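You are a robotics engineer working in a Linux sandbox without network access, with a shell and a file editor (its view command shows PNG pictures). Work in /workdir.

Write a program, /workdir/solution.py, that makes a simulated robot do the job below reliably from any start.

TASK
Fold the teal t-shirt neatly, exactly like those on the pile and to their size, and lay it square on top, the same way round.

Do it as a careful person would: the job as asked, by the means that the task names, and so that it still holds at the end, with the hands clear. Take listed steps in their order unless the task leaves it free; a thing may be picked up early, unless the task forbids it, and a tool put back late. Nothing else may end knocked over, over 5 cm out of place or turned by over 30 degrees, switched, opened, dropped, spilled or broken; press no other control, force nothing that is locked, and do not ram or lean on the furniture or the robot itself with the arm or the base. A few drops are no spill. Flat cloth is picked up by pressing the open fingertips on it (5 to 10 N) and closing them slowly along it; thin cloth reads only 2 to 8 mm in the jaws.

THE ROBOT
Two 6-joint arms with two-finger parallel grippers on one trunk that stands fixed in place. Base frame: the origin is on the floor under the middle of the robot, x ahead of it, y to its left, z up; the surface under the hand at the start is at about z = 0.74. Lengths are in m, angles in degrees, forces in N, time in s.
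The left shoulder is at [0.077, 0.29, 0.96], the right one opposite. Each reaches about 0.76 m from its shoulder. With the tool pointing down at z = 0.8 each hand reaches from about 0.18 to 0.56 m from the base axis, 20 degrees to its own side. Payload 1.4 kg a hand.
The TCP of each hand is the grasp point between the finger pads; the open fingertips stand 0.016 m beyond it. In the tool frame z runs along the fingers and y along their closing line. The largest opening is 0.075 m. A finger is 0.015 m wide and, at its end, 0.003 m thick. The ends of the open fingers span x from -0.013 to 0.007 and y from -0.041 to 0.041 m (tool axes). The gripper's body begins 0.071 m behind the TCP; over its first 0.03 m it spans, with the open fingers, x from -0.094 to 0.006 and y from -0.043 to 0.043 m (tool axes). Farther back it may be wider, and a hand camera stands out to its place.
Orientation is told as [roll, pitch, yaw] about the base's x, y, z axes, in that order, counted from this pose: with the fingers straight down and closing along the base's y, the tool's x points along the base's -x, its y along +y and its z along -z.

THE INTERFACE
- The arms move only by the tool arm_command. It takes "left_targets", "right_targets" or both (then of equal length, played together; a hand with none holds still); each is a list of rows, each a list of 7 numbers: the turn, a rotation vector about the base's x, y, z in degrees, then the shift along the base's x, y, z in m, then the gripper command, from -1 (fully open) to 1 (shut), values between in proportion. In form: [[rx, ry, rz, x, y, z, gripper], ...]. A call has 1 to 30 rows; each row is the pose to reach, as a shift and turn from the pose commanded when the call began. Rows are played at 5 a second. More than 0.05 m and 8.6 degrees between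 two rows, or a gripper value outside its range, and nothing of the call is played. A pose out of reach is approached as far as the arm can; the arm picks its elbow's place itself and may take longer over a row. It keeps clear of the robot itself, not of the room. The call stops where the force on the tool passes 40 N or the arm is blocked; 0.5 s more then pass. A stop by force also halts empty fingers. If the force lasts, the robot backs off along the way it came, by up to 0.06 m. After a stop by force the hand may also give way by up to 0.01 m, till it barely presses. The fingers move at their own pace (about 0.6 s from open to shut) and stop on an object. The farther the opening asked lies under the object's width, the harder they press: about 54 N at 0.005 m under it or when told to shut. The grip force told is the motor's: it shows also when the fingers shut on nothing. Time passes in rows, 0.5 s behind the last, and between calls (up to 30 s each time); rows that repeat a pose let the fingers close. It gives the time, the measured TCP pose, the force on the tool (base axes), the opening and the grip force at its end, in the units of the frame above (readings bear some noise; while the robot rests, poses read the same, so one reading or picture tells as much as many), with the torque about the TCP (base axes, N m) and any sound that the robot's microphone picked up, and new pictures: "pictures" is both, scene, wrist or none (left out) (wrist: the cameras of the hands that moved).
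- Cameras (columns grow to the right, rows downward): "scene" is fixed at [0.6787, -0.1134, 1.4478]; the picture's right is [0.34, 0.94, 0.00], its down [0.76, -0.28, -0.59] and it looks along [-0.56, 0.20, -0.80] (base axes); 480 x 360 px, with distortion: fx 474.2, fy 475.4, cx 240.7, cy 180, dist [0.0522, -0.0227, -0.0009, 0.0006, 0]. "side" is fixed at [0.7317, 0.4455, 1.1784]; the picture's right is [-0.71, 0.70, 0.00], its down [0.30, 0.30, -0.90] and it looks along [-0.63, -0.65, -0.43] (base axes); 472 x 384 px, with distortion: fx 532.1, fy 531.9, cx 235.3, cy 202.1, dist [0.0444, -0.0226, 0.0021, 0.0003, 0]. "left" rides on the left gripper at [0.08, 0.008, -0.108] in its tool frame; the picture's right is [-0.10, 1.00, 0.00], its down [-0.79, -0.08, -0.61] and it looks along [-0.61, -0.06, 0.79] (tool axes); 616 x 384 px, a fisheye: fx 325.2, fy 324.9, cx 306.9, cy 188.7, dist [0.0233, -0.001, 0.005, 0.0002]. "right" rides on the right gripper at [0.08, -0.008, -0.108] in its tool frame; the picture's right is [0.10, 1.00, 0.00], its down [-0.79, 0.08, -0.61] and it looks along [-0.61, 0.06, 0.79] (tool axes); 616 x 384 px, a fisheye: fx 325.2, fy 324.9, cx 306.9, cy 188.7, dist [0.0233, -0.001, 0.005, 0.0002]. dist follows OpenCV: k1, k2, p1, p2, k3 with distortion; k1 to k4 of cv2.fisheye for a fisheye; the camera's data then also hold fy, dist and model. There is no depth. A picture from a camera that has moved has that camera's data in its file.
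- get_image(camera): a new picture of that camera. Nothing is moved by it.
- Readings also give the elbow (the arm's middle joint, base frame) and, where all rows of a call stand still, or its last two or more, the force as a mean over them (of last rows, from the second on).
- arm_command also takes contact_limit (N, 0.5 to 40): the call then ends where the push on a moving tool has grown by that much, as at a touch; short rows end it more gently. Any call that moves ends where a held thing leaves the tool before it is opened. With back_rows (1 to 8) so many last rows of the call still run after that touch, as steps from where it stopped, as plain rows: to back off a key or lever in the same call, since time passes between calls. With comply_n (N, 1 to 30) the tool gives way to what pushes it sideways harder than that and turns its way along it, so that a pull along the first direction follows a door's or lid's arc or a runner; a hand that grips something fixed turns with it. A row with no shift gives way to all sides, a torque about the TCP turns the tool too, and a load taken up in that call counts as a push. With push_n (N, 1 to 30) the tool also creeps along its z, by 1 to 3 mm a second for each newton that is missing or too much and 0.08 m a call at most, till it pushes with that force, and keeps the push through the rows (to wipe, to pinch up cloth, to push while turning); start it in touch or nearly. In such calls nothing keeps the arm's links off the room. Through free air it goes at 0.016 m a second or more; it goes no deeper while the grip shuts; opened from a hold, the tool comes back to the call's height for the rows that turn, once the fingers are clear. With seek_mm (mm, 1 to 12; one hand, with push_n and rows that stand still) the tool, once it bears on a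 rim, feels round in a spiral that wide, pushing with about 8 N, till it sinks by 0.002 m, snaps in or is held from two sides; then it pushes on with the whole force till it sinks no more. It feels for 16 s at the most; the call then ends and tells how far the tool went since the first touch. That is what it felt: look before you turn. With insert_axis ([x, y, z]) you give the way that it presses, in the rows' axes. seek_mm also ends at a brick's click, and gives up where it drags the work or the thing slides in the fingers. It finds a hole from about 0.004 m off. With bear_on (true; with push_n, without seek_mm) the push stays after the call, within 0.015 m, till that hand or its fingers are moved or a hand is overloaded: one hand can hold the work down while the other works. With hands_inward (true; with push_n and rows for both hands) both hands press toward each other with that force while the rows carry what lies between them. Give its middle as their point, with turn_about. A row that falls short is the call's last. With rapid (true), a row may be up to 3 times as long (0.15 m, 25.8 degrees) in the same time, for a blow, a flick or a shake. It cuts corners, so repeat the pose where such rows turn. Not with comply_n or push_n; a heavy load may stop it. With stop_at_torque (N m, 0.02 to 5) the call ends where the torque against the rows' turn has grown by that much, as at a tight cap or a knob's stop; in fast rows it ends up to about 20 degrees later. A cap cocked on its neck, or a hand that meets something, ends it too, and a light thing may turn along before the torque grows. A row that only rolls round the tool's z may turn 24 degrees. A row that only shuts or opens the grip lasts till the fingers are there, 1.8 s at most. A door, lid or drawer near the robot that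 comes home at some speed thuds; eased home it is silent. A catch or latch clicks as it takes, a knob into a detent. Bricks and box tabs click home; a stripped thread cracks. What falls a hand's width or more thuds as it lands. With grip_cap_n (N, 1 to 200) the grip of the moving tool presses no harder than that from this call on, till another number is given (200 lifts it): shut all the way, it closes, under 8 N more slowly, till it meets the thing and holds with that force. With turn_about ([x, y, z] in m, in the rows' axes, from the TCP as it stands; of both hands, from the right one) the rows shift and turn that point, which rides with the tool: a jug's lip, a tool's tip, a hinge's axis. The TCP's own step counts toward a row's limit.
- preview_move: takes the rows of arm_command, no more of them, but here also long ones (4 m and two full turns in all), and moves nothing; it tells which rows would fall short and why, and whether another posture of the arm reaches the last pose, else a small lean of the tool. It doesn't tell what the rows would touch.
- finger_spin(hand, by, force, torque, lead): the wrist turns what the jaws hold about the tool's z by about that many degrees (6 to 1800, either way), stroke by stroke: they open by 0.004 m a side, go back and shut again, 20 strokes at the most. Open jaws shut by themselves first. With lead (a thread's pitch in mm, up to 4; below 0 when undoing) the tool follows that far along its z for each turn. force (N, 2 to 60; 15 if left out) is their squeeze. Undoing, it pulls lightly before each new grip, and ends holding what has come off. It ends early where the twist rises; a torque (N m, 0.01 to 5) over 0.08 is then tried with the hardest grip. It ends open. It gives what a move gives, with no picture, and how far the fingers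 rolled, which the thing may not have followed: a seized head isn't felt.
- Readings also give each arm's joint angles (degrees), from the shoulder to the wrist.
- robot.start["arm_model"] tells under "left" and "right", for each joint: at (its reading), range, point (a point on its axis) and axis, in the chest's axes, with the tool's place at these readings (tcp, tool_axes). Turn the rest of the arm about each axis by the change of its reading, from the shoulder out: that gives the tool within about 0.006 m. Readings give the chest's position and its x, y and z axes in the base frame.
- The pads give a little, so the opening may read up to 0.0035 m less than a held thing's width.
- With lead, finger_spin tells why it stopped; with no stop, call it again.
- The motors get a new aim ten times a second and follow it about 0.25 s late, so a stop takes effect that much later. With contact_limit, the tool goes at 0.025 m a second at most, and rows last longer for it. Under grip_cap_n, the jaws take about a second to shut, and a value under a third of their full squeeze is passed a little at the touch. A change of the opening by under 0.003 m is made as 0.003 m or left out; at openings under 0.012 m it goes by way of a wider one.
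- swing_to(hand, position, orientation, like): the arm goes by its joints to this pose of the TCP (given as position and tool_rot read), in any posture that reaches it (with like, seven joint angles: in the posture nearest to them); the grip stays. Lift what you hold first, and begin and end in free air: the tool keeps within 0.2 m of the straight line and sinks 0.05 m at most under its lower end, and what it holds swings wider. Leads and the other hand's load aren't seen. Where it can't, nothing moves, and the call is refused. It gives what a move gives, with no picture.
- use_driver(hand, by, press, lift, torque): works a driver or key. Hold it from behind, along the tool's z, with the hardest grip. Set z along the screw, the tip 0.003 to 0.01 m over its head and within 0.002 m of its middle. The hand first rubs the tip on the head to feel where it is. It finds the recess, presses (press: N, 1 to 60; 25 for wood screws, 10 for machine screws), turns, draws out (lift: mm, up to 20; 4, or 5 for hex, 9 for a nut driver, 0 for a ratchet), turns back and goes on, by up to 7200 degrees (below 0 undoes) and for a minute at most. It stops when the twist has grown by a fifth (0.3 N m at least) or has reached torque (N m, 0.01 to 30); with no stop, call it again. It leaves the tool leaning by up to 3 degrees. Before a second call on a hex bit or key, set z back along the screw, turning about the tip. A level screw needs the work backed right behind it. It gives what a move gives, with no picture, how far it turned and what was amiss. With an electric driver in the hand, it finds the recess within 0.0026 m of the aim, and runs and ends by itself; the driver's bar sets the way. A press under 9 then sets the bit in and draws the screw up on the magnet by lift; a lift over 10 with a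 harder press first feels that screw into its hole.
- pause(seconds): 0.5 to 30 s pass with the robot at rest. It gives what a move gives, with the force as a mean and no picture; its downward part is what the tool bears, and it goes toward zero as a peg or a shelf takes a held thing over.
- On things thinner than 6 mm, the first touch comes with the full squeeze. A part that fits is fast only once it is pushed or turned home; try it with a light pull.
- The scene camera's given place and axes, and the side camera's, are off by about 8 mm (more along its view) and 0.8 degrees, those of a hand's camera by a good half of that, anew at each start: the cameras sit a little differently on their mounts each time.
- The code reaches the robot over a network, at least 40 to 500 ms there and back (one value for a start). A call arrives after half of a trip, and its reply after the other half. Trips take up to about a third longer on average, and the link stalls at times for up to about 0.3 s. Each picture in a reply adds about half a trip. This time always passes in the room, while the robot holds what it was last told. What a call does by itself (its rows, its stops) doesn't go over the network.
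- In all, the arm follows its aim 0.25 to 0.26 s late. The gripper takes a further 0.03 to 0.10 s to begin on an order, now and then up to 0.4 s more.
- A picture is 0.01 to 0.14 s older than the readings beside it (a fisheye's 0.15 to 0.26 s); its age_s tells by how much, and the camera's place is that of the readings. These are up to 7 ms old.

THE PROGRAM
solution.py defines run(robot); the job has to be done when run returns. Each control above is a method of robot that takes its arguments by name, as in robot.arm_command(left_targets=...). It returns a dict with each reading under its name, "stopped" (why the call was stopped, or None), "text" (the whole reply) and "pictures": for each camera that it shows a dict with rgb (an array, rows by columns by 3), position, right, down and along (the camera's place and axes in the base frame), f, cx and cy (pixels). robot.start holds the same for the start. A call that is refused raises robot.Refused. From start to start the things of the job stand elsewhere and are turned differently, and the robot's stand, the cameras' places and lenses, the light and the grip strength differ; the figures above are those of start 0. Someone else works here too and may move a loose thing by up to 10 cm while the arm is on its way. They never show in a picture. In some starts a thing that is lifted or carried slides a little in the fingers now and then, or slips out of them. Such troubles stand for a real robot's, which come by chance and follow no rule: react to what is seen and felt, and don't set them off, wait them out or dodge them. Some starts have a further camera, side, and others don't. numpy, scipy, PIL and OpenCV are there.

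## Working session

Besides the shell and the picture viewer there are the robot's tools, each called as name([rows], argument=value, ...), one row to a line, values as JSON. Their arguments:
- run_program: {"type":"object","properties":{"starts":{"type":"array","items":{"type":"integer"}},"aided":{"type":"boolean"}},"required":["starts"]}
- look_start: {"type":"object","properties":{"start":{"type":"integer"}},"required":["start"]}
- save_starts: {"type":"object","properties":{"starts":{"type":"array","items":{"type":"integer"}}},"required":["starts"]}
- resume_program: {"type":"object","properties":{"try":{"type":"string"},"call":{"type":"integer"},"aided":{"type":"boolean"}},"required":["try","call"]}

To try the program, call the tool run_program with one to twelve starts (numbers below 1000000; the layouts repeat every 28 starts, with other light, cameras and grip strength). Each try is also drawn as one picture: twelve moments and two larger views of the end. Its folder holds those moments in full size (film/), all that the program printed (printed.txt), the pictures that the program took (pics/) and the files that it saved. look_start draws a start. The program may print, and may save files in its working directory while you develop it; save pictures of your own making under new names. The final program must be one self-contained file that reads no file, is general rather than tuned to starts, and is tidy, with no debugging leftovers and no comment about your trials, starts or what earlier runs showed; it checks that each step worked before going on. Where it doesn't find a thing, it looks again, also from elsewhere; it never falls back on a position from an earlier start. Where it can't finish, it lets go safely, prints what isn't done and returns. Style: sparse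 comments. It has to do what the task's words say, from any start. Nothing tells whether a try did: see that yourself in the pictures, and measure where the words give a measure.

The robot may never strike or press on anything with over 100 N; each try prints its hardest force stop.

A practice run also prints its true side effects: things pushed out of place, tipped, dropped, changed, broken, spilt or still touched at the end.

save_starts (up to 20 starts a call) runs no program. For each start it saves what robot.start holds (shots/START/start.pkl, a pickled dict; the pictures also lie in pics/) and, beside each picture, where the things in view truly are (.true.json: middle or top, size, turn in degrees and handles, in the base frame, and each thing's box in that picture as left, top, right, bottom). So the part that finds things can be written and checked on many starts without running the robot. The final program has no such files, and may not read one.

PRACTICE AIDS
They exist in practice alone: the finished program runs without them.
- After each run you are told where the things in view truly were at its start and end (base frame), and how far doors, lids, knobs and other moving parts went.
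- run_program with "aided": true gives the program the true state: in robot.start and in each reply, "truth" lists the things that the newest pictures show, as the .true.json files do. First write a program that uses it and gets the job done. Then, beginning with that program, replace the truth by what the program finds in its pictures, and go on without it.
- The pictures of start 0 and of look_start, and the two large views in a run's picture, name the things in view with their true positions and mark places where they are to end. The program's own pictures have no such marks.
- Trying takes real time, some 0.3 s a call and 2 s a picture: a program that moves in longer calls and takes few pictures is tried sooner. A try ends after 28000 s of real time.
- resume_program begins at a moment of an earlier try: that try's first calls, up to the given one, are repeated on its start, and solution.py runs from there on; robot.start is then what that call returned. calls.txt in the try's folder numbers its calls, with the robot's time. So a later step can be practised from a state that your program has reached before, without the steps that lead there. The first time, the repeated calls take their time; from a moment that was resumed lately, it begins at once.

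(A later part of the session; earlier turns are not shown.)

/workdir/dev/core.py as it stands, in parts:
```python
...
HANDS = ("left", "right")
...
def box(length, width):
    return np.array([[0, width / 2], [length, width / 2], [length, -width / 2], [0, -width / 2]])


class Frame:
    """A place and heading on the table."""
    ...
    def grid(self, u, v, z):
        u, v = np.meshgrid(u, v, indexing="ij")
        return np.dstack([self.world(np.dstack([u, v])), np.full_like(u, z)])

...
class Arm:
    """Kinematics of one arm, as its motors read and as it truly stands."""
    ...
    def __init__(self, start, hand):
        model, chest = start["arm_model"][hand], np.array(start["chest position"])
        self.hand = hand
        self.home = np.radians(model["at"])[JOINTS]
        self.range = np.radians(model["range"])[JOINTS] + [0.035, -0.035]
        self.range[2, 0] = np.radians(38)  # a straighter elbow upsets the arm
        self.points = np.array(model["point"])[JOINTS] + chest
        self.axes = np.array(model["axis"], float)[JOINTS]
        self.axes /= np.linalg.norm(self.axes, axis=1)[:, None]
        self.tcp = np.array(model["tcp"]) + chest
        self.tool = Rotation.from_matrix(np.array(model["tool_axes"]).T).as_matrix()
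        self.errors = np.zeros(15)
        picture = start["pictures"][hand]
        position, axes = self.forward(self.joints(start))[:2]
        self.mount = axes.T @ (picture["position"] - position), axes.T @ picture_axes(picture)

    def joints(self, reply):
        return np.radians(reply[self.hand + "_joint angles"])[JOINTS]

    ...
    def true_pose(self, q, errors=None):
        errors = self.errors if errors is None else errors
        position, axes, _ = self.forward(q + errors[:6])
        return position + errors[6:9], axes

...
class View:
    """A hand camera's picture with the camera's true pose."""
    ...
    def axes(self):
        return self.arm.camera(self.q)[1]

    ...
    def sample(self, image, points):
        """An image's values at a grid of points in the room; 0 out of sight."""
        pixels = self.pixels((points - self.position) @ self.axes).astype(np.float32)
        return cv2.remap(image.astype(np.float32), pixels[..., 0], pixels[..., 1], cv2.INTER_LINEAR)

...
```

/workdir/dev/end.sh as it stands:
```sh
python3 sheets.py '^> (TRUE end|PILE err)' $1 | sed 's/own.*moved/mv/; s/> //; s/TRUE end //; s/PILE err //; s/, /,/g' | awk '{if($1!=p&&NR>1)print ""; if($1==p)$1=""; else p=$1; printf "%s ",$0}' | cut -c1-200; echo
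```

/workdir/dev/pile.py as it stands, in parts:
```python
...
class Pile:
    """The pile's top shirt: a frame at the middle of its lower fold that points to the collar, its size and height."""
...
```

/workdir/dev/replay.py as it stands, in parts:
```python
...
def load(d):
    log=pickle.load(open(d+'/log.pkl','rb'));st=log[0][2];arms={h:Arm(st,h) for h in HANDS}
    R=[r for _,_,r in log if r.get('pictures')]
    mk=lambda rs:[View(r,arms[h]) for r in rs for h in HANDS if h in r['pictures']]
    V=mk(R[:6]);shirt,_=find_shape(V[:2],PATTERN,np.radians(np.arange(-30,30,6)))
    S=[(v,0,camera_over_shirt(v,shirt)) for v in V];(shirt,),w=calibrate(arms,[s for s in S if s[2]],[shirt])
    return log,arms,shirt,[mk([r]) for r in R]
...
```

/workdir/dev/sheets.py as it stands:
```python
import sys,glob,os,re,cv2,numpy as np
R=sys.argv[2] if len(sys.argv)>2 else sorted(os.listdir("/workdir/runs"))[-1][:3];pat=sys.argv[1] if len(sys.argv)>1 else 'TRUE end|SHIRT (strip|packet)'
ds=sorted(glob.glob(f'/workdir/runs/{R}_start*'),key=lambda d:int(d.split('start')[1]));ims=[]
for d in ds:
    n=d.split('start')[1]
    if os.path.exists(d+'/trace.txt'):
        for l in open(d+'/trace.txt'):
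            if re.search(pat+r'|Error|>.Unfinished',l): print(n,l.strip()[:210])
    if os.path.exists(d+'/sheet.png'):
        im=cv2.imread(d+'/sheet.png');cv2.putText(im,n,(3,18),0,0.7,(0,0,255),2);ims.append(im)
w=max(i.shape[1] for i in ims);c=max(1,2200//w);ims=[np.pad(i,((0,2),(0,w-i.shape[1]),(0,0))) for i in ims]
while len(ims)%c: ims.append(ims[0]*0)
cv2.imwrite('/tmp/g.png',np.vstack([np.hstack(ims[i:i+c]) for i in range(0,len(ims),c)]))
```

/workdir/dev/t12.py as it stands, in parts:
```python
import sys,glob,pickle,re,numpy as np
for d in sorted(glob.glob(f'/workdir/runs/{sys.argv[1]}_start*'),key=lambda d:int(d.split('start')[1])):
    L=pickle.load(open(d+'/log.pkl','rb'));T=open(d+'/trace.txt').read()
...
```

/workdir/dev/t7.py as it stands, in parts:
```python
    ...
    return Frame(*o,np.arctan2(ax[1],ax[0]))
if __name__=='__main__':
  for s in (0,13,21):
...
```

View /tmp/a.png

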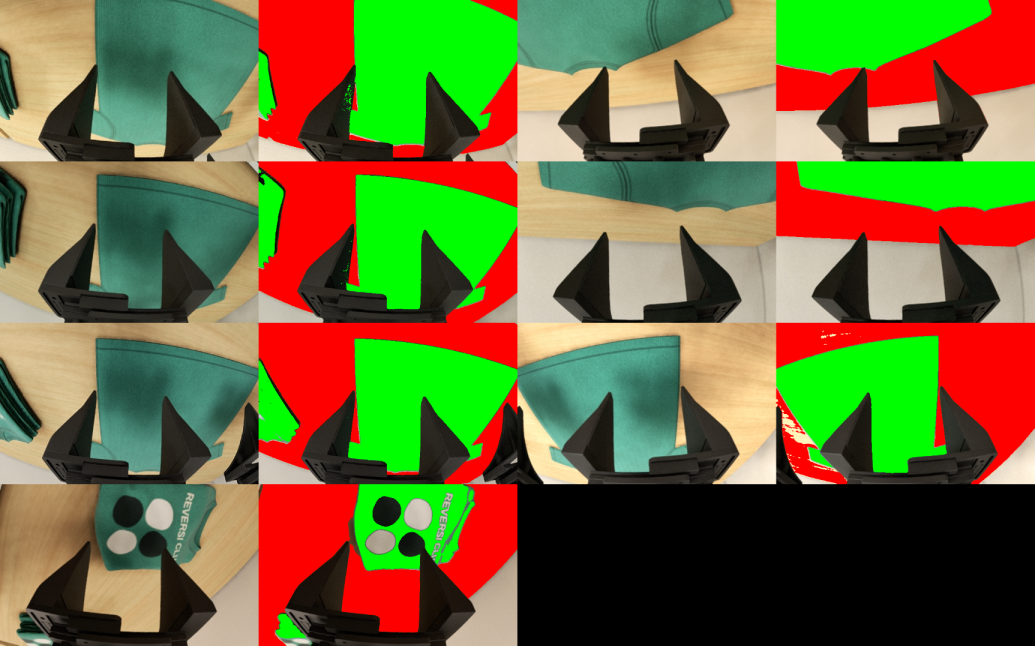

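run_program(starts=[3,11,24,4,9,6,0,15,21,22,23,7], aided=true)

```text
start 3: the program ran to its end; ended at 247 s after 97 calls; force stops 0; side effects: none; picture: runs/038_start3/film.png
truly, at the start (base frame, m): teal t-shirt middle [0.432, 0.071, 0.742], its own corners (two of the hem, then the upper outer ends) [[0.187, -0.075, 0.742], [0.215, 0.257, 0.742], [0.568, 0.313, 0.743], [0.525, -0.19, 0.743]], the middle of its top edge [0.634, 0.054, 0.742], 100% lying open; folded teal t-shirt middle [0.345, -0.4, 0.792], turned -115.0 degrees; folded teal t-shirt middle [0.351, -0.403, 0.771], turned -114.0 degrees; folded teal t-shirt middle [0.348, -0.394, 0.75], turned -117.0 degrees
truly, at the end (base frame, m): teal t-shirt middle [0.337, -0.396, 0.818], its own corners (two of the hem, then the upper outer ends) [[0.429, -0.425, 0.815], [0.413, -0.464, 0.809], [0.388, -0.396, 0.817], [0.348, -0.471, 0.819]], the middle of its top edge [0.442, -0.427, 0.807], 25% lying open; folded teal t-shirt middle [0.345, -0.4, 0.792], turned -115.0 degrees; folded teal t-shirt middle [0.351, -0.403, 0.771], turned -114.0 degrees; folded teal t-shirt middle [0.348, -0.394, 0.75], turned -117.0 degrees

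start 11: the program ran to its end; ended at 248 s after 97 calls; force stops 0; side effects: none; picture: runs/038_start11/film.png
truly, at the start (base frame, m): teal t-shirt middle [0.457, 0.138, 0.742], its own corners (two of the hem, then the upper outer ends) [[0.275, -0.081, 0.742], [0.191, 0.241, 0.742], [0.504, 0.412, 0.743], [0.632, -0.077, 0.743]], the middle of its top edge [0.653, 0.19, 0.742], 100% lying open; folded teal t-shirt middle [0.4, -0.312, 0.792], turned -107.0 degrees; folded teal t-shirt middle [0.408, -0.32, 0.771], turned -106.0 degrees; folded teal t-shirt middle [0.404, -0.312, 0.75], turned -108.0 degrees
truly, at the end (base frame, m): teal t-shirt middle [0.389, -0.308, 0.818], its own corners (two of the hem, then the upper outer ends) [[0.485, -0.299, 0.817], [0.475, -0.393, 0.811], [0.449, -0.303, 0.826], [0.44, -0.358, 0.819]], the middle of its top edge [0.484, -0.356, 0.807], 27% lying open; folded teal t-shirt middle [0.4, -0.312, 0.792], turned -107.0 degrees; folded teal t-shirt middle [0.408, -0.32, 0.771], turned -106.0 degrees; folded teal t-shirt middle [0.404, -0.312, 0.75], turned -108.0 degrees

start 24: the program ran to its end; ended at 250 s after 97 calls; force stops 0; side effects: none; picture: runs/038_start24/film.png
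truly, at the start (base frame, m): teal t-shirt middle [0.49, 0.125, 0.742], its own corners (two of the hem, then the upper outer ends) [[0.265, -0.05, 0.742], [0.252, 0.283, 0.742], [0.595, 0.382, 0.743], [0.614, -0.123, 0.743]], the middle of its top edge [0.693, 0.133, 0.742], 100% lying open; folded teal t-shirt middle [0.476, -0.351, 0.792], turned -117.0 degrees; folded teal t-shirt middle [0.483, -0.353, 0.771], turned -116.0 degrees; folded teal t-shirt middle [0.479, -0.345, 0.75], turned -119.0 degrees
truly, at the end (base frame, m): teal t-shirt middle [0.46, -0.347, 0.818], its own corners (two of the hem, then the upper outer ends) [[0.564, -0.387, 0.812], [0.526, -0.411, 0.814], [0.501, -0.361, 0.824], [0.466, -0.419, 0.818]], the middle of its top edge [0.547, -0.414, 0.804], 26% lying open; folded teal t-shirt middle [0.476, -0.351, 0.792], turned -117.0 degrees; folded teal t-shirt middle [0.483, -0.353, 0.771], turned -116.0 degrees; folded teal t-shirt middle [0.479, -0.345, 0.75], turned -119.0 degrees
<run_path>.Unfinished: the shirt lies 3 cm out of line with the pile

start 4: the program ran to its end; ended at 248 s after 96 calls; force stops 0; side effects: none; picture: runs/038_start4/film.png
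truly, at the start (base frame, m): teal t-shirt middle [0.507, 0.106, 0.742], its own corners (two of the hem, then the upper outer ends) [[0.258, -0.033, 0.742], [0.296, 0.298, 0.742], [0.65, 0.344, 0.743], [0.592, -0.158, 0.743]], the middle of its top edge [0.709, 0.083, 0.742], 100% lying open; folded teal t-shirt middle [0.398, -0.348, 0.792], turned -78.0 degrees; folded teal t-shirt middle [0.41, -0.343, 0.771], turned -77.0 degrees; folded teal t-shirt middle [0.403, -0.338, 0.75], turned -79.0 degrees
truly, at the end (base frame, m): teal t-shirt middle [0.389, -0.352, 0.818], its own corners (two of the hem, then the upper outer ends) [[0.476, -0.306, 0.815], [0.488, -0.339, 0.81], [0.439, -0.307, 0.824], [0.457, -0.391, 0.82]], the middle of its top edge [0.5, -0.354, 0.813], 27% lying open; folded teal t-shirt middle [0.398, -0.348, 0.792], turned -78.0 degrees; folded teal t-shirt middle [0.41, -0.343, 0.771], turned -77.0 degrees; folded teal t-shirt middle [0.403, -0.338, 0.75], turned -79.0 degrees
<run_path>.Unfinished: the shirt lies 4 cm out of line with the pile

start 9: the program ran to its end; ended at 285 s after 97 calls; force stops 0; side effects: none; picture: runs/038_start9/film.png
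truly, at the start (base frame, m): teal t-shirt middle [0.464, 0.131, 0.742], its own corners (two of the hem, then the upper outer ends) [[0.25, -0.057, 0.742], [0.218, 0.275, 0.742], [0.554, 0.394, 0.743], [0.603, -0.109, 0.743]], the middle of its top edge [0.666, 0.151, 0.742], 100% lying open; folded teal t-shirt middle [0.523, -0.334, 0.792], turned -98.0 degrees; folded teal t-shirt middle [0.533, -0.343, 0.771], turned -97.0 degrees; folded teal t-shirt middle [0.527, -0.338, 0.75], turned -100.0 degrees
truly, at the end (base frame, m): teal t-shirt middle [0.513, -0.335, 0.817], its own corners (two of the hem, then the upper outer ends) [[0.617, -0.344, 0.817], [0.604, -0.359, 0.809], [0.562, -0.347, 0.833], [0.551, -0.393, 0.815]], the middle of its top edge [0.619, -0.358, 0.822], 24% lying open; folded teal t-shirt middle [0.522, -0.333, 0.792], turned -99.0 degrees; folded teal t-shirt middle [0.533, -0.343, 0.771], turned -97.0 degrees; folded teal t-shirt middle [0.527, -0.338, 0.75], turned -100.0 degrees

start 6: the program ran to its end; ended at 253 s after 96 calls; force stops 0; side effects: none; picture: runs/038_start6/film.png
truly, at the start (base frame, m): teal t-shirt middle [0.513, -0.094, 0.742], its own corners (two of the hem, then the upper outer ends) [[0.283, -0.263, 0.742], [0.28, 0.07, 0.742], [0.625, 0.16, 0.743], [0.631, -0.345, 0.743]], the middle of its top edge [0.716, -0.092, 0.742], 100% lying open; folded teal t-shirt middle [0.525, -0.467, 0.792], turned -84.0 degrees
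truly, at the end (base frame, m): teal t-shirt middle [0.509, -0.467, 0.817], its own corners (two of the hem, then the upper outer ends) [[0.612, -0.432, 0.807], [0.623, -0.471, 0.815], [0.538, -0.46, 0.826], [0.552, -0.511, 0.812]], the middle of its top edge [0.614, -0.461, 0.821], 25% lying open; folded teal t-shirt middle [0.525, -0.467, 0.792], turned -84.0 degrees; folded teal t-shirt middle [0.538, -0.463, 0.771], turned -83.0 degrees; folded teal t-shirt middle [0.531, -0.46, 0.75], turned -86.0 degrees

start 0: the program ran to its end; ended at 266 s after 97 calls; force stops 0; side effects: none; picture: runs/038_start0/film.png
truly, at the start (base frame, m): teal t-shirt middle [0.448, 0.027, 0.742], its own corners (two of the hem, then the upper outer ends) [[0.228, -0.154, 0.742], [0.206, 0.178, 0.742], [0.545, 0.287, 0.743], [0.58, -0.217, 0.743]], the middle of its top edge [0.65, 0.041, 0.742], 100% lying open; folded teal t-shirt middle [0.368, -0.428, 0.792], turned -64.0 degrees; folded teal t-shirt middle [0.378, -0.43, 0.771], turned -63.0 degrees; folded teal t-shirt middle [0.37, -0.428, 0.75], turned -66.0 degrees
truly, at the end (base frame, m): teal t-shirt middle [0.353, -0.436, 0.818], its own corners (two of the hem, then the upper outer ends) [[0.436, -0.379, 0.806], [0.456, -0.408, 0.817], [0.386, -0.416, 0.828], [0.424, -0.462, 0.816]], the middle of its top edge [0.451, -0.386, 0.815], 26% lying open; folded teal t-shirt middle [0.368, -0.428, 0.792], turned -64.0 degrees; folded teal t-shirt middle [0.378, -0.43, 0.771], turned -63.0 degrees; folded teal t-shirt middle [0.37, -0.428, 0.75], turned -66.0 degrees

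start 15: the program ran to its end; ended at 244 s after 90 calls; force stops 0; side effects: none; picture: runs/038_start15/film.png
truly, at the start (base frame, m): teal t-shirt middle [0.476, 0.078, 0.742], its own corners (two of the hem, then the upper outer ends) [[0.213, -0.033, 0.742], [0.288, 0.292, 0.742], [0.645, 0.298, 0.743], [0.531, -0.194, 0.743]], the middle of its top edge [0.674, 0.032, 0.742], 100% lying open; folded teal t-shirt middle [0.399, -0.346, 0.792], turned -87.0 degrees; folded teal t-shirt middle [0.412, -0.344, 0.771], turned -86.0 degrees; folded teal t-shirt middle [0.406, -0.341, 0.75], turned -88.0 degrees
truly, at the end (base frame, m): teal t-shirt middle [0.392, -0.352, 0.816], its own corners (two of the hem, then the upper outer ends) [[0.49, -0.308, 0.807], [0.489, -0.376, 0.813], [0.437, -0.346, 0.811], [0.451, -0.39, 0.812]], the middle of its top edge [0.5, -0.354, 0.81], 26% lying open; folded teal t-shirt middle [0.398, -0.346, 0.792], turned -87.0 degrees; folded teal t-shirt middle [0.412, -0.344, 0.771], turned -86.0 degrees; folded teal t-shirt middle [0.406, -0.341, 0.75], turned -88.0 degrees

start 21: the program ran to its end; ended at 259 s after 96 calls; force stops 0; side effects: none; picture: runs/038_start21/film.png
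truly, at the start (base frame, m): teal t-shirt middle [0.516, 0.046, 0.742], its own corners (two of the hem, then the upper outer ends) [[0.282, -0.117, 0.742], [0.287, 0.215, 0.742], [0.635, 0.296, 0.743], [0.627, -0.208, 0.743]], the middle of its top edge [0.719, 0.043, 0.742], 100% lying open; folded teal t-shirt middle [0.482, -0.425, 0.792], turned -104.0 degrees; folded teal t-shirt middle [0.491, -0.435, 0.771], turned -103.0 degrees; folded teal t-shirt middle [0.486, -0.427, 0.75], turned -105.0 degrees
truly, at the end (base frame, m): teal t-shirt middle [0.471, -0.428, 0.818], its own corners (two of the hem, then the upper outer ends) [[0.582, -0.417, 0.81], [0.555, -0.472, 0.807], [0.528, -0.425, 0.825], [0.52, -0.489, 0.818]], the middle of its top edge [0.569, -0.463, 0.81], 26% lying open; folded teal t-shirt middle [0.482, -0.425, 0.792], turned -104.0 degrees; folded teal t-shirt middle [0.491, -0.435, 0.771], turned -103.0 degrees; folded teal t-shirt middle [0.486, -0.427, 0.75], turned -105.0 degrees

start 22: the program ran to its end; ended at 246 s after 96 calls; force stops 0; side effects: none; picture: runs/038_start22/film.png
truly, at the start (base frame, m): teal t-shirt middle [0.519, 0.052, 0.742], its own corners (two of the hem, then the upper outer ends) [[0.304, -0.134, 0.742], [0.274, 0.197, 0.742], [0.609, 0.313, 0.743], [0.656, -0.189, 0.743]], the middle of its top edge [0.721, 0.071, 0.742], 100% lying open; folded teal t-shirt middle [0.488, -0.308, 0.792], turned -85.0 degrees; folded teal t-shirt middle [0.5, -0.304, 0.771], turned -84.0 degrees; folded teal t-shirt middle [0.494, -0.301, 0.75], turned -87.0 degrees
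truly, at the end (base frame, m): teal t-shirt middle [0.473, -0.307, 0.82], its own corners (two of the hem, then the upper outer ends) [[0.551, -0.269, 0.808], [0.586, -0.328, 0.807], [0.52, -0.301, 0.832], [0.524, -0.372, 0.807]], the middle of its top edge [0.579, -0.301, 0.811], 24% lying open; folded teal t-shirt middle [0.488, -0.308, 0.792], turned -85.0 degrees; folded teal t-shirt middle [0.5, -0.304, 0.771], turned -84.0 degrees; folded teal t-shirt middle [0.494, -0.301, 0.75], turned -87.0 degrees

start 23: the program ran to its end; ended at 259 s after 96 calls; force stops 0; side effects: none; picture: runs/038_start23/film.png
truly, at the start (base frame, m): teal t-shirt middle [0.537, 0.06, 0.742], its own corners (two of the hem, then the upper outer ends) [[0.266, -0.029, 0.742], [0.367, 0.289, 0.742], [0.723, 0.266, 0.743], [0.57, -0.215, 0.743]], the middle of its top edge [0.73, -0.001, 0.742], 100% lying open; folded teal t-shirt middle [0.377, -0.344, 0.792], turned -91.0 degrees; folded teal t-shirt middle [0.388, -0.347, 0.771], turned -90.0 degrees; folded teal t-shirt middle [0.381, -0.343, 0.75], turned -93.0 degrees
truly, at the end (base frame, m): teal t-shirt middle [0.364, -0.342, 0.819], its own corners (two of the hem, then the upper outer ends) [[0.459, -0.282, 0.814], [0.45, -0.374, 0.81], [0.424, -0.327, 0.821], [0.437, -0.376, 0.818]], the middle of its top edge [0.474, -0.34, 0.804], 26% lying open; folded teal t-shirt middle [0.377, -0.344, 0.792], turned -91.0 degrees; folded teal t-shirt middle [0.388, -0.347, 0.771], turned -90.0 degrees; folded teal t-shirt middle [0.381, -0.343, 0.75], turned -93.0 degrees

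start 7: the program ran to its end; ended at 267 s after 98 calls; force stops 0; side effects: none; picture: runs/038_start7/film.png
truly, at the start (base frame, m): teal t-shirt middle [0.464, 0.094, 0.742], its own corners (two of the hem, then the upper outer ends) [[0.279, -0.124, 0.742], [0.199, 0.199, 0.742], [0.515, 0.366, 0.743], [0.636, -0.124, 0.743]], the middle of its top edge [0.661, 0.142, 0.742], 100% lying open; folded teal t-shirt middle [0.432, -0.331, 0.792], turned -116.0 degrees; folded teal t-shirt middle [0.438, -0.333, 0.771], turned -114.0 degrees; folded teal t-shirt middle [0.435, -0.325, 0.75], turned -117.0 degrees
truly, at the end (base frame, m): teal t-shirt middle [0.421, -0.325, 0.82], its own corners (two of the hem, then the upper outer ends) [[0.513, -0.358, 0.804], [0.491, -0.378, 0.81], [0.468, -0.339, 0.833], [0.447, -0.397, 0.816]], the middle of its top edge [0.515, -0.372, 0.815], 25% lying open; folded teal t-shirt middle [0.432, -0.33, 0.792], turned -116.0 degrees; folded teal t-shirt middle [0.438, -0.333, 0.771], turned -114.0 degrees; folded teal t-shirt middle [0.435, -0.325, 0.75], turned -117.0 degrees
```

```bash
cd /workdir/dev; sh end.sh; python3 sheets.py '^> (SPY|CHECK|slide)|   ! [lr]|^> still [1-9]' | sed 's/> SPY //; s/, /,/g; s/ cor .*//' | cut -c1-130
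```

```text
 [-10. 1.] 0.3 [210. 178.] 0.794  top 0.842 c [-17,-1] neck [93,1] cor [[-117,-80],[88,-87],[73,96],[-114,76]] mv [-0. -0.] 
3 [-3. -6.] 0.6 [207. 180.] 0.796  top 0.841 c [-9,0] neck [99,17] cor [[102,-77],[93,95],[-113,73],[-98,-81]] mv [-0. -0.] 
4 [-9.  2.] 1.0 [210. 180.] 0.792  top 0.843 c [-10,-2] neck [99,-27] cor [[-105,-67],[73,-118],[93,77],[-109,79]] mv [-0. -0.]  <run_path>.Unfinished: the shirt lies 4 cm out of line with the pile 
6 [-12.   5.] 0.7 [207. 180.] 0.796  top 0.842 c [-16,2] neck [89,-3] cor [[-113,-76],[93,-79],[77,93],[-109,80]] mv [-0. -0.] 
7 [-11.  -5.] 0.6 [211. 181.] 0.794  top 0.851 c [-12,0] neck [93,-1] cor [[96,-82],[95,83],[-103,80],[-116,-68]] mv [-0. 1.] 
9 [-12.  -7.] 1.3 [207. 181.] 0.794  top 0.845 c [-9,-3] neck [100,-10] cor [[91,-94],[94,75],[-103,72],[-109,-71]] mv [-1. 1.] 
11 [-14. -10.] -2.4 [213. 182.] 0.79  top 0.843 c [-12,1] neck [93,-18] cor [[84,-105],[87,86],[-112,82],[-107,-80]] mv [-0. -0.] 
15 [-10.  -3.] 0.7 [206. 179.] 0.796  top 0.838 c [-6,-6] neck [101,-13] cor [[-112,-76],[84,-112],[91,89],[-103,76]] mv [-1. 0.] 
21 [-3. -6.] 0.8 [205. 178.] 0.8  top 0.844 c [-10,-6] neck [94,-16] cor [[80,-108],[92,84],[-103,75],[-117,-79]] mv [-0. -0.] 
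22 [-2. -0.] 0.9 [205. 179.] 0.798  top 0.844 c [-15,2] neck [91,-1] cor [[-106,-68],[87,-89],[83,83],[-115,73]] mv [-0. -0.] 
23 [-1.  6.] 1.1 [208. 180.] 0.794  top 0.844 c [-13,2] neck [97,6] cor [[-109,-79],[103,-85],[88,98],[-115,73]] mv [-0. -0.] 
24 [1. 1.] 0.7 [209. 181.] 0.794  top 0.843 c [-16,-4] neck [92,-24] cor [[74,-110],[100,70],[-95,89],[-126,-69]] mv [-0. -0.]  <run_path>.Unfinished: the shirt lies 3 cm out of line with the pile 

0 > slide [ 0.36  0.11  0.36 -0.11] [ 29. -13.] -2.0
0 grip tip [56. -2.] w 7.9 c,neck [[62,-3,12],[170,-6,-2]]
0 lift tip [87. -2.] w 7.3 c,neck [[15,-8,-66],[44,-13,-170]]
0 hang tip [279.   1.] w 7.3 c,neck [[16,-5,-64],[45,-10,-170]]
0 laid tip [27. -3.] w 7.3 c,neck [[79,-6,2],[187,-5,0]]
0 > CHECK 0.95 0.038 [-6. -4.] 0.0 0.007
3 > slide [ 0.36  0.11  0.08 -0.11] [ 42. -42.] 3.0
3 grip tip [52. -0.] w 7.4 c,neck [[62,10,15],[179,13,2]]
3 lift tip [86.  1.] w 7.0 c,neck [[7,16,-74],[62,28,-174]]
3 hang tip [277.   2.] w 7.0 c,neck [[1,19,-74],[53,33,-176]]
3 laid tip [28.  0.] w 6.8 c,neck [[75,14,0],[183,28,-11]]
3 > CHECK 0.95 0.034 [8. 5.] 6.0 0.023
4 > slide [ 0.04  0.11  0.29 -0.11] [-19. -77.] 5.0
4 grip tip [54. -0.] w 7.8 c,neck [[63,-12,13],[174,-17,-1]]
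4 lift tip [87. -1.] w 7.0 c,neck [[16,-14,-68],[50,-43,-164]]
4 hang tip [278.  -1.] w 7.0 c,neck [[13,-9,-67],[49,-39,-164]]
4 laid tip [30. -3.] w 7.0 c,neck [[78,-10,5],[186,-37,0]]
4 > CHECK 0.93 0.036 [ -1. -18.] -8.0 0.035
4 <run_path>.Unfinished: the shirt lies 4 cm out of line with the pile
6 > slide [ 0.29  0.11  0.04 -0.11] [-27.  53.] 1.0
6 grip tip [55.  0.] w 7.6 c,neck [[65,-17,11],[170,-20,-1]]
6 lift tip [86.  1.] w 6.9 c,neck [[17,-15,-58],[38,-21,-153]]
6 hang tip [279.   3.] w 6.9 c,neck [[17,-11,-52],[39,-17,-148]]
6 laid tip [32. -1.] w 6.6 c,neck [[73,-10,3],[177,-17,6]]
6 > CHECK 0.95 0.036 [-8. -4.] -2.0 0.013
7 > slide [ 0.36  0.11  0.04 -0.11] [20. 47.] -15.0
7 grip tip [55.  2.] w 7.0 c,neck [[68,2,12],[179,-3,-1]]
7 lift tip [87.  0.] w 6.5 c,neck [[19,9,-67],[72,10,-168]]
7 hang tip [277.   2.] w 6.3 c,neck [[17,16,-68],[70,20,-170]]
7 laid tip [32.  2.] w 6.3 c,neck [[82,11,4],[191,9,6]]
7 > CHECK 0.93 0.034 [ 2. -2.] -2.0 0.008
9 > slide [ 0.36  0.11  0.08 -0.11] [ 13. -63.] -4.0
9 grip tip [57. -0.] w 7.4 c,neck [[65,-1,11],[169,-9,-5]]
9 lift tip [86.  0.] w 7.0 c,neck [[24,7,-63],[54,0,-163]]
9 hang tip [278.   3.] w 7.0 c,neck [[25,16,-59],[60,9,-160]]
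9 laid tip [34.  1.] w 7.0 c,neck [[82,10,0],[189,3,2]]
9 > CHECK 0.94 0.032 [ -4. -10.] -2.0 0.015
11 > slide [ 0.36  0.11  0.22 -0.11] [13.  9.] -13.0
11 grip tip [55.  0.] w 7.7 c,neck [[64,11,14],[170,11,-1]]
11 lift tip [87. -0.] w 7.2 c,neck [[18,12,-69],[44,3,-176]]
11 hang tip [278.   2.] w 7.2 c,neck [[18,25,-66],[45,19,-173]]
11 laid tip [29.  3.] w 7.0 c,neck [[87,16,5],[193,5,-10]]
11 > CHECK 0.95 0.036 [ -5. -14.] -4.0 0.024
15 grip tip [56. -1.] w 7.1 c,neck [[66,-8,12],[166,-11,-1]]
15 lift tip [86. -1.] w 6.4 c,neck [[13,-6,-70],[17,-16,-170]]
15 hang tip [278.  -2.] w 6.3 c,neck [[13,-5,-71],[15,-16,-172]]
15 laid tip [31. -5.] w 6.2 c,neck [[81,-6,-1],[187,-14,-10]]
15 > CHECK 0.95 0.038 [  1. -12.] -6.0 0.025
21 > slide [ 0.04  0.11  0.04 -0.11] [-42. -16.] -1.0
21 grip tip [55.  1.] w 6.5 c,neck [[65,-6,10],[168,-5,-3]]
21 lift tip [86. -1.] w 6.1 c,neck [[16,-10,-64],[51,-37,-159]]
21 hang tip [276.   2.] w 6.1 c,neck [[11,-7,-64],[49,-33,-159]]
21 laid tip [29. -2.] w 6.1 c,neck [[71,-6,-2],[175,-17,-11]]
21 > CHECK 0.95 0.034 [  1. -12.] -6.0 0.025
22 > slide [ 0.22  0.11  0.04 -0.11] [-6. 49.] -4.0
22 grip tip [58. -1.] w 7.9 c,neck [[52,-15,12],[158,-15,-5]]
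22 lift tip [86. -1.] w 7.6 c,neck [[13,-7,-63],[56,-13,-161]]
22 hang tip [276.   4.] w 7.6 c,neck [[10,-7,-62],[50,-12,-162]]
22 laid tip [33. -2.] w 7.6 c,neck [[65,-5,1],[170,-9,-10]]
22 > CHECK 0.95 0.04 [-4. -2.] -2.0 0.009
23 > slide [ 0.04  0.11  0.04 -0.11] [-46. -95.] 15.0
23 grip tip [54.  1.] w 8.4 c,neck [[53,-15,12],[171,-20,0]]
23 lift tip [88. -0.] w 8.1 c,neck [[10,-10,-61],[41,-12,-170]]
23 hang tip [276.   2.] w 8.0 c,neck [[7,-10,-60],[39,-11,-170]]
23 laid tip [31. -2.] w 7.7 c,neck [[65,-10,4],[175,-8,-13]]
23 > CHECK 0.95 0.036 [ 6. -4.] 2.0 0.012
24 > slide [ 0.04  0.11  0.29 -0.11] [-23. -54.] -0.0
24 grip tip [56.  0.] w 8.4 c,neck [[55,16,12],[168,12,-1]]
24 lift tip [88.  2.] w 8.1 c,neck [[11,12,-58],[30,0,-164]]
24 hang tip [277.   2.] w 7.8 c,neck [[6,7,-58],[28,-6,-165]]
24 laid tip [31.  5.] w 7.6 c,neck [[63,-1,5],[170,-23,-10]]
24 > CHECK 0.96 0.036 [ -0. -12.] -10.0 0.035
24 <run_path>.Unfinished: the shirt lies 3 cm out of line with the pile
```

View /tmp/g.png

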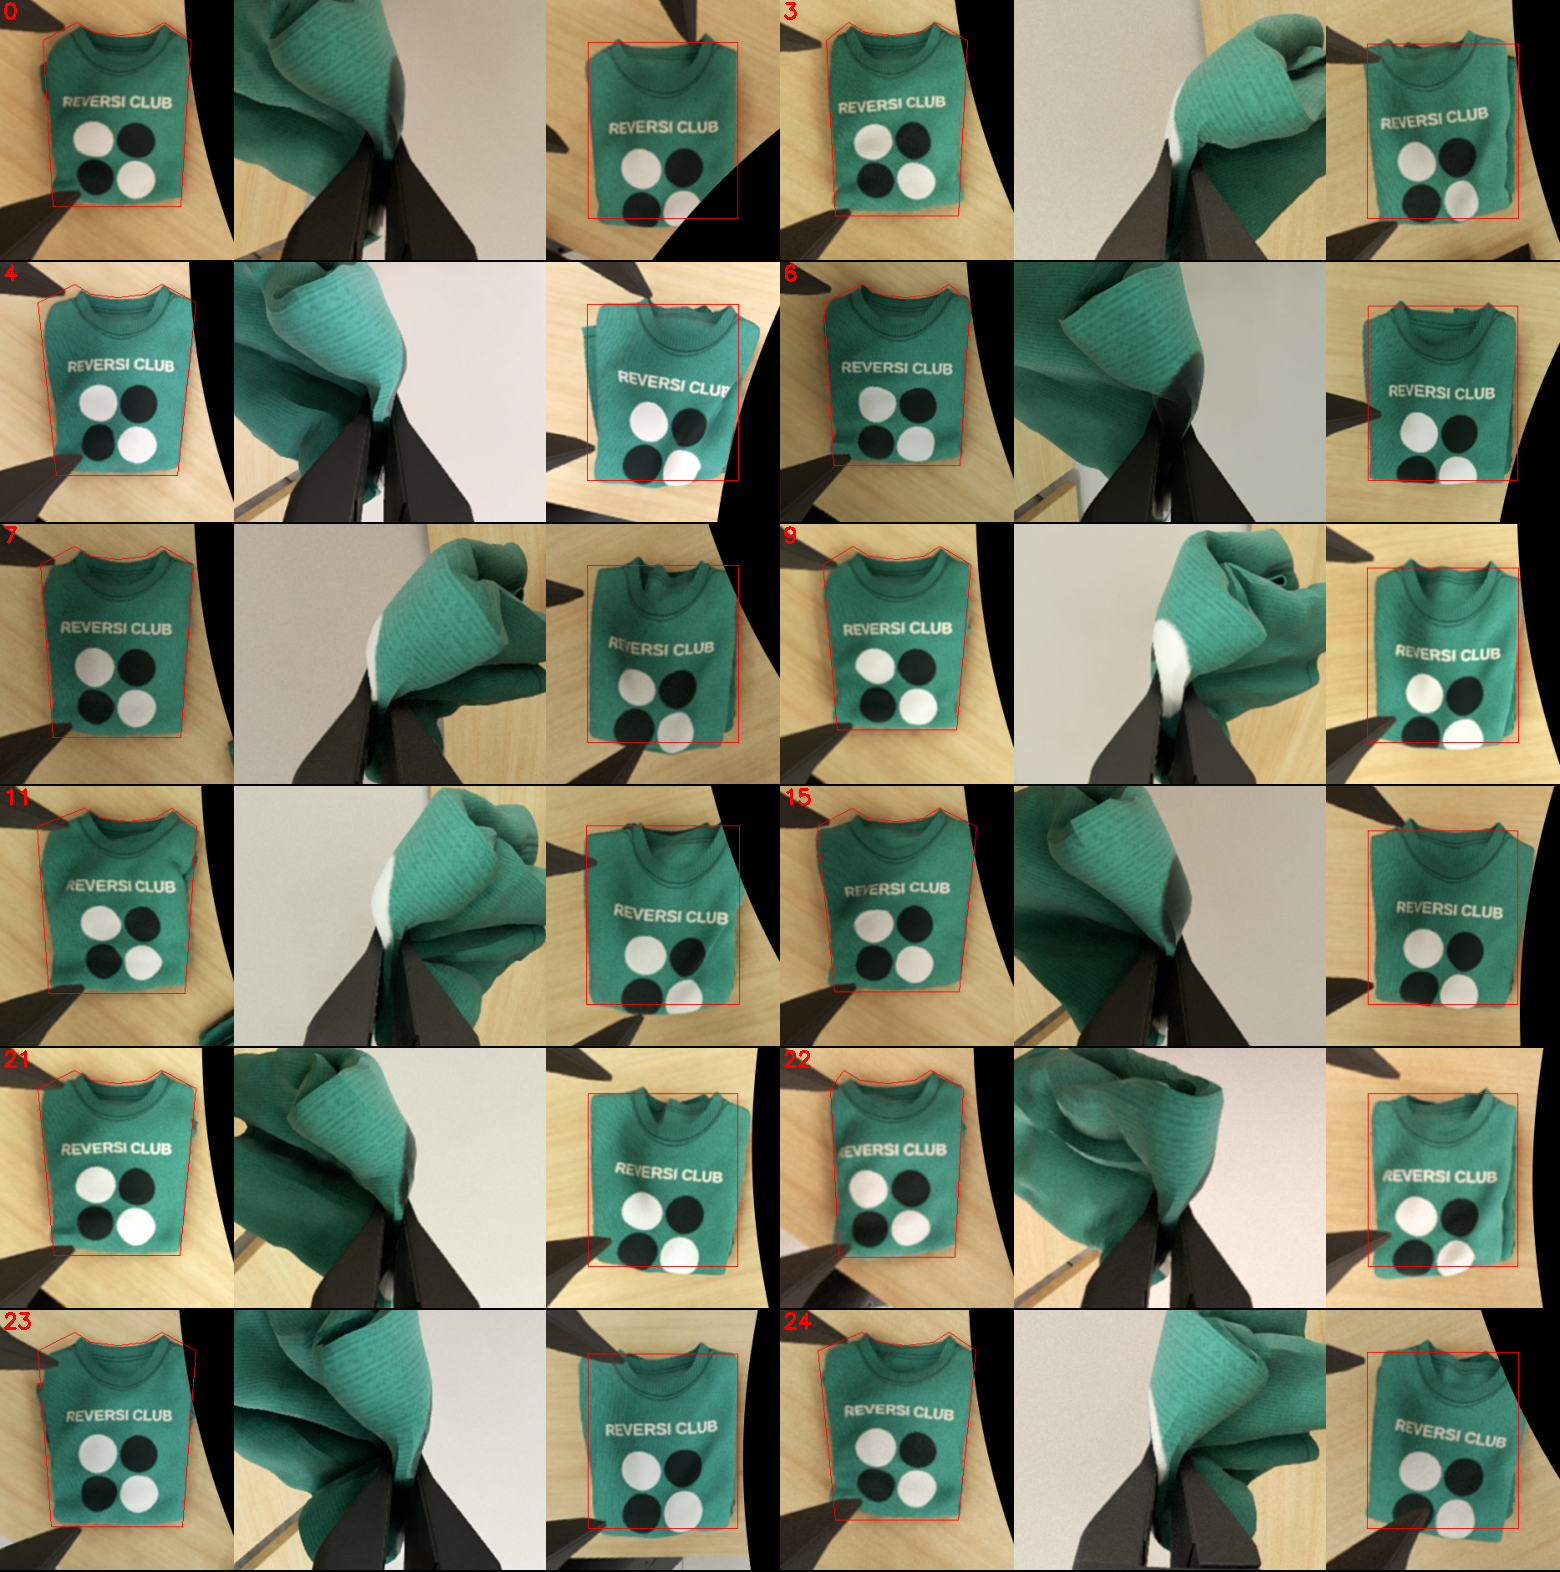

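```bash
cd /workdir/dev; cat > ori.py <<'EOF'
import sys,re,pickle,cv2,glob,numpy as np
def note(*a):pass
exec(''.join(open('/workdir/dev/'+n).read() for n in ('core.py','motion.py','pile.py','survey.py')))
np.set_printoptions(suppress=True,linewidth=200,precision=1)
R=sys.argv[1]
for d in sorted(glob.glob(f'/workdir/runs/{R}_start*'),key=lambda d:int(d.split('start')[1])):
    L=pickle.load(open(d+'/log.pkl','rb'));n=0;arms={h:Arm(L[0][2],h) for h in HANDS}
    for h,e in pickle.load(open(d+'/errors.pkl','rb')): arms[h].errors=e
    T=open(d+'/trace.txt').read();pa=float(re.search(r'PILEF \[.*?\] (\S+)',T)[1]);sh=re.findall(r'SHIRT packet \[.*?\] (\S+) \[(.*?)\]',T)[-1];out=''
    for l in T.split('\n'):
        if l[:1]=='#': n=int(l[1:].split()[0])
        if l.startswith('> SPY'):
            k=l.split()[2];m=n
            while 'right_joint angles' not in L[m][2]: m-=1
            ax=arms['right'].true_pose(arms['right'].joints(L[m][2]))[1];f=Frame(0,0,np.radians(float(sh[0])) if k in('grip','lift') else pa)
            x=f.axes.T@ax[:,0];x*=np.sign(x[1]);out+=' %s h%+.1f r%+.1f'%(k,np.degrees(-x[0]),np.degrees(x[2]))
    print(d.split('start')[1],out,sh[1].split()[-1],'|',re.search(r'CHECK \S+ \S+ (.*) ',T)[1],'| pile',round(np.degrees(pa)))
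EOF
python3 ori.py 038; grep -h 'SPY' ../runs/038_start{24,21,4}/trace.txt | sed 's/.*SPY //; s/tip.*cor//; s/, /,/g'
```

```text
0  grip h-0.9 r-0.3 lift h-1.2 r-0.2 hang h-0.6 r-0.1 laid h+0.1 r-0.9 -4. | [-6. -4.] 0.0 | pile 26
3  grip h+1.6 r+0.2 lift h+1.6 r-0.3 hang h+0.7 r-0.3 laid h+0.1 r-0.2 6. | [8. 5.] 6.0 | pile -24
4  grip h-0.2 r-0.3 lift h-0.6 r-0.2 hang h-0.6 r+0.1 laid h-0.1 r-0.5 -1. | [ -1. -18.] -8.0 | pile 13
6  grip h-2.5 r-0.2 lift h-2.8 r-0.1 hang h+0.4 r-0.4 laid h+0.2 r+0.3 -10. | [-8. -4.] -2.0 | pile 7
7  grip h-0.5 r+0.2 lift h-0.5 r-0.3 hang h+1.0 r-0.3 laid h+0.1 r+0.7 -2. | [ 2. -2.] -2.0 | pile -25
9  grip h-0.1 r-0.6 lift h+0.1 r-0.4 hang h+0.7 r-0.7 laid h+0.1 r+0.2 0. | [ -4. -10.] -2.0 | pile -8
11  grip h-4.0 r-0.0 lift h-3.7 r-0.3 hang h+0.7 r-0.4 laid h+0.0 r+0.5 -14. | [ -5. -14.] -4.0 | pile -19
15  grip h+0.4 r+0.1 lift h+0.1 r-0.2 hang h-0.0 r-0.4 laid h-0.2 r-0.9 1. | [  1. -12.] -6.0 | pile 4
21  grip h+0.0 r+0.4 lift h-0.4 r-0.1 hang h+0.7 r-0.4 laid h-0.1 r+0.1 -2. | [  1. -12.] -6.0 | pile -13
22  grip h+3.1 r+0.2 lift h+3.2 r+0.0 hang h+0.8 r-0.7 laid h+0.1 r-0.6 12. | [-4. -2.] -2.0 | pile 6
23  grip h-0.3 r-0.1 lift h-0.5 r-0.1 hang h+0.3 r-0.1 laid h-0.4 r-0.7 -2. | [ 6. -4.] 2.0 | pile 0
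24  grip h-3.4 r+0.2 lift h-2.9 r-0.2 hang h+0.8 r-0.4 laid h+0.1 r+0.4 -11. | [ -0. -12.] -10.0 | pile -26
grip  [[-36,-50,25],[159,-77,0],[155,108,7],[-34,82,28]]
lift  [[-46,-49,-3],[45,-83,-146],[69,86,-143],[-42,80,-19]]
hang  [[42,-88,-147],[57,83,-147],[-48,76,-14],[-48,-54,-1]]
laid  [[150,-108,-10],[179,71,6],[-15,90,4],[-42,-57,16]]
grip  [[-25,-69,19],[170,-94,1],[167,88,4],[-29,64,13]]
lift  [[-38,-69,4],[46,-104,-139],[78,56,-159],[-27,67,-15]]
hang  [[44,-99,-141],[67,63,-159],[-36,67,-10],[-42,-69,6]]
laid  [[160,-108,-17],[175,83,1],[-20,75,-2],[-31,-71,21]]
grip  [[-23,-77,25],[167,-113,1],[168,72,4],[-28,57,30]]
lift  [[-38,-65,-5],[40,-117,-147],[78,41,-163],[-37,53,-13]]
hang  [[-32,-67,-4],[29,-113,-147],[72,46,-163],[-39,57,-9]]
laid  [[-18,-73,3],[160,-127,-11],[161,91,-1],[-16,71,12]]
```

```bash
cd /workdir/dev; cat > laid.py <<'EOF'
import sys,re,pickle,cv2,glob,numpy as np
def note(*a):pass
exec(''.join(open('/workdir/dev/'+n).read() for n in ('core.py','motion.py','pile.py','survey.py')))
np.set_printoptions(suppress=True,linewidth=200,precision=1)
def load(d):
    L=pickle.load(open(d+'/log.pkl','rb'));n=0;arms={h:Arm(L[0][2],h) for h in HANDS}
    for h,e in pickle.load(open(d+'/errors.pkl','rb')): arms[h].errors=e
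    T=open(d+'/trace.txt').read();o,a,size,top=re.search(r'PILEF (\[.*?\]) (\S+) (\[.*?\]) (\S+)',T).groups();at={}
    for l in T.split('\n'):
        if l[:1]=='#': n=int(l[1:].split()[0])
        if l.startswith('> SPY'): at[l.split()[2]]=n
        if l.startswith('> pile'): at['pile']=n
    def view(n,h='right'):
        m=n
        while h+'_joint angles' not in L[m][2]: m-=1
        return View({**L[m][2],'pictures':L[n][2]['pictures']},arms[h])
    pv=[view(i) for i in range(at['pile']+1) if 'right' in (L[i][2].get('pictures') or {})][-2:]
    return Pile(Frame(*eval(o),float(a)),np.array(eval(size)),float(top),pv),view,at,T,L
def rect(view,frame,z,u0,u1,half,res=0.00125,lines=()):
    g=frame.grid(np.arange(u1,u0,-res),np.arange(half,-half,-res),z);im=view.sample(view.rgb,g).astype(np.uint8)[:,:,::-1].copy()
    for l in lines: cv2.polylines(im,[np.int32(np.c_[half-l[:,1],u1-l[:,0]]/res)],True,(0,0,255),1)
    return im
if __name__=='__main__':
  ims=[]
  for d in sorted(glob.glob(f'/workdir/runs/{sys.argv[1]}_start*'),key=lambda d:int(d.split('start')[1])):
    pile,view,at,T,L=load(d);v=view(at['laid'])
    im=np.hstack([cv2.resize(v.rgb[:,:,::-1],(410,256),interpolation=cv2.INTER_AREA),rect(v,pile.frame,pile.top+.03,-.04,.28,.14,lines=[box(*pile.size)])[:256]])
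    cv2.putText(im,d.split('start')[1],(3,18),0,0.7,(0,0,255),2);ims.append(im)
  cv2.imwrite('/tmp/a.png',np.vstack([np.hstack(ims[i:i+3]) for i in range(0,len(ims),3)]))
EOF
python3 laid.py 038
```

```text
(no output)
```

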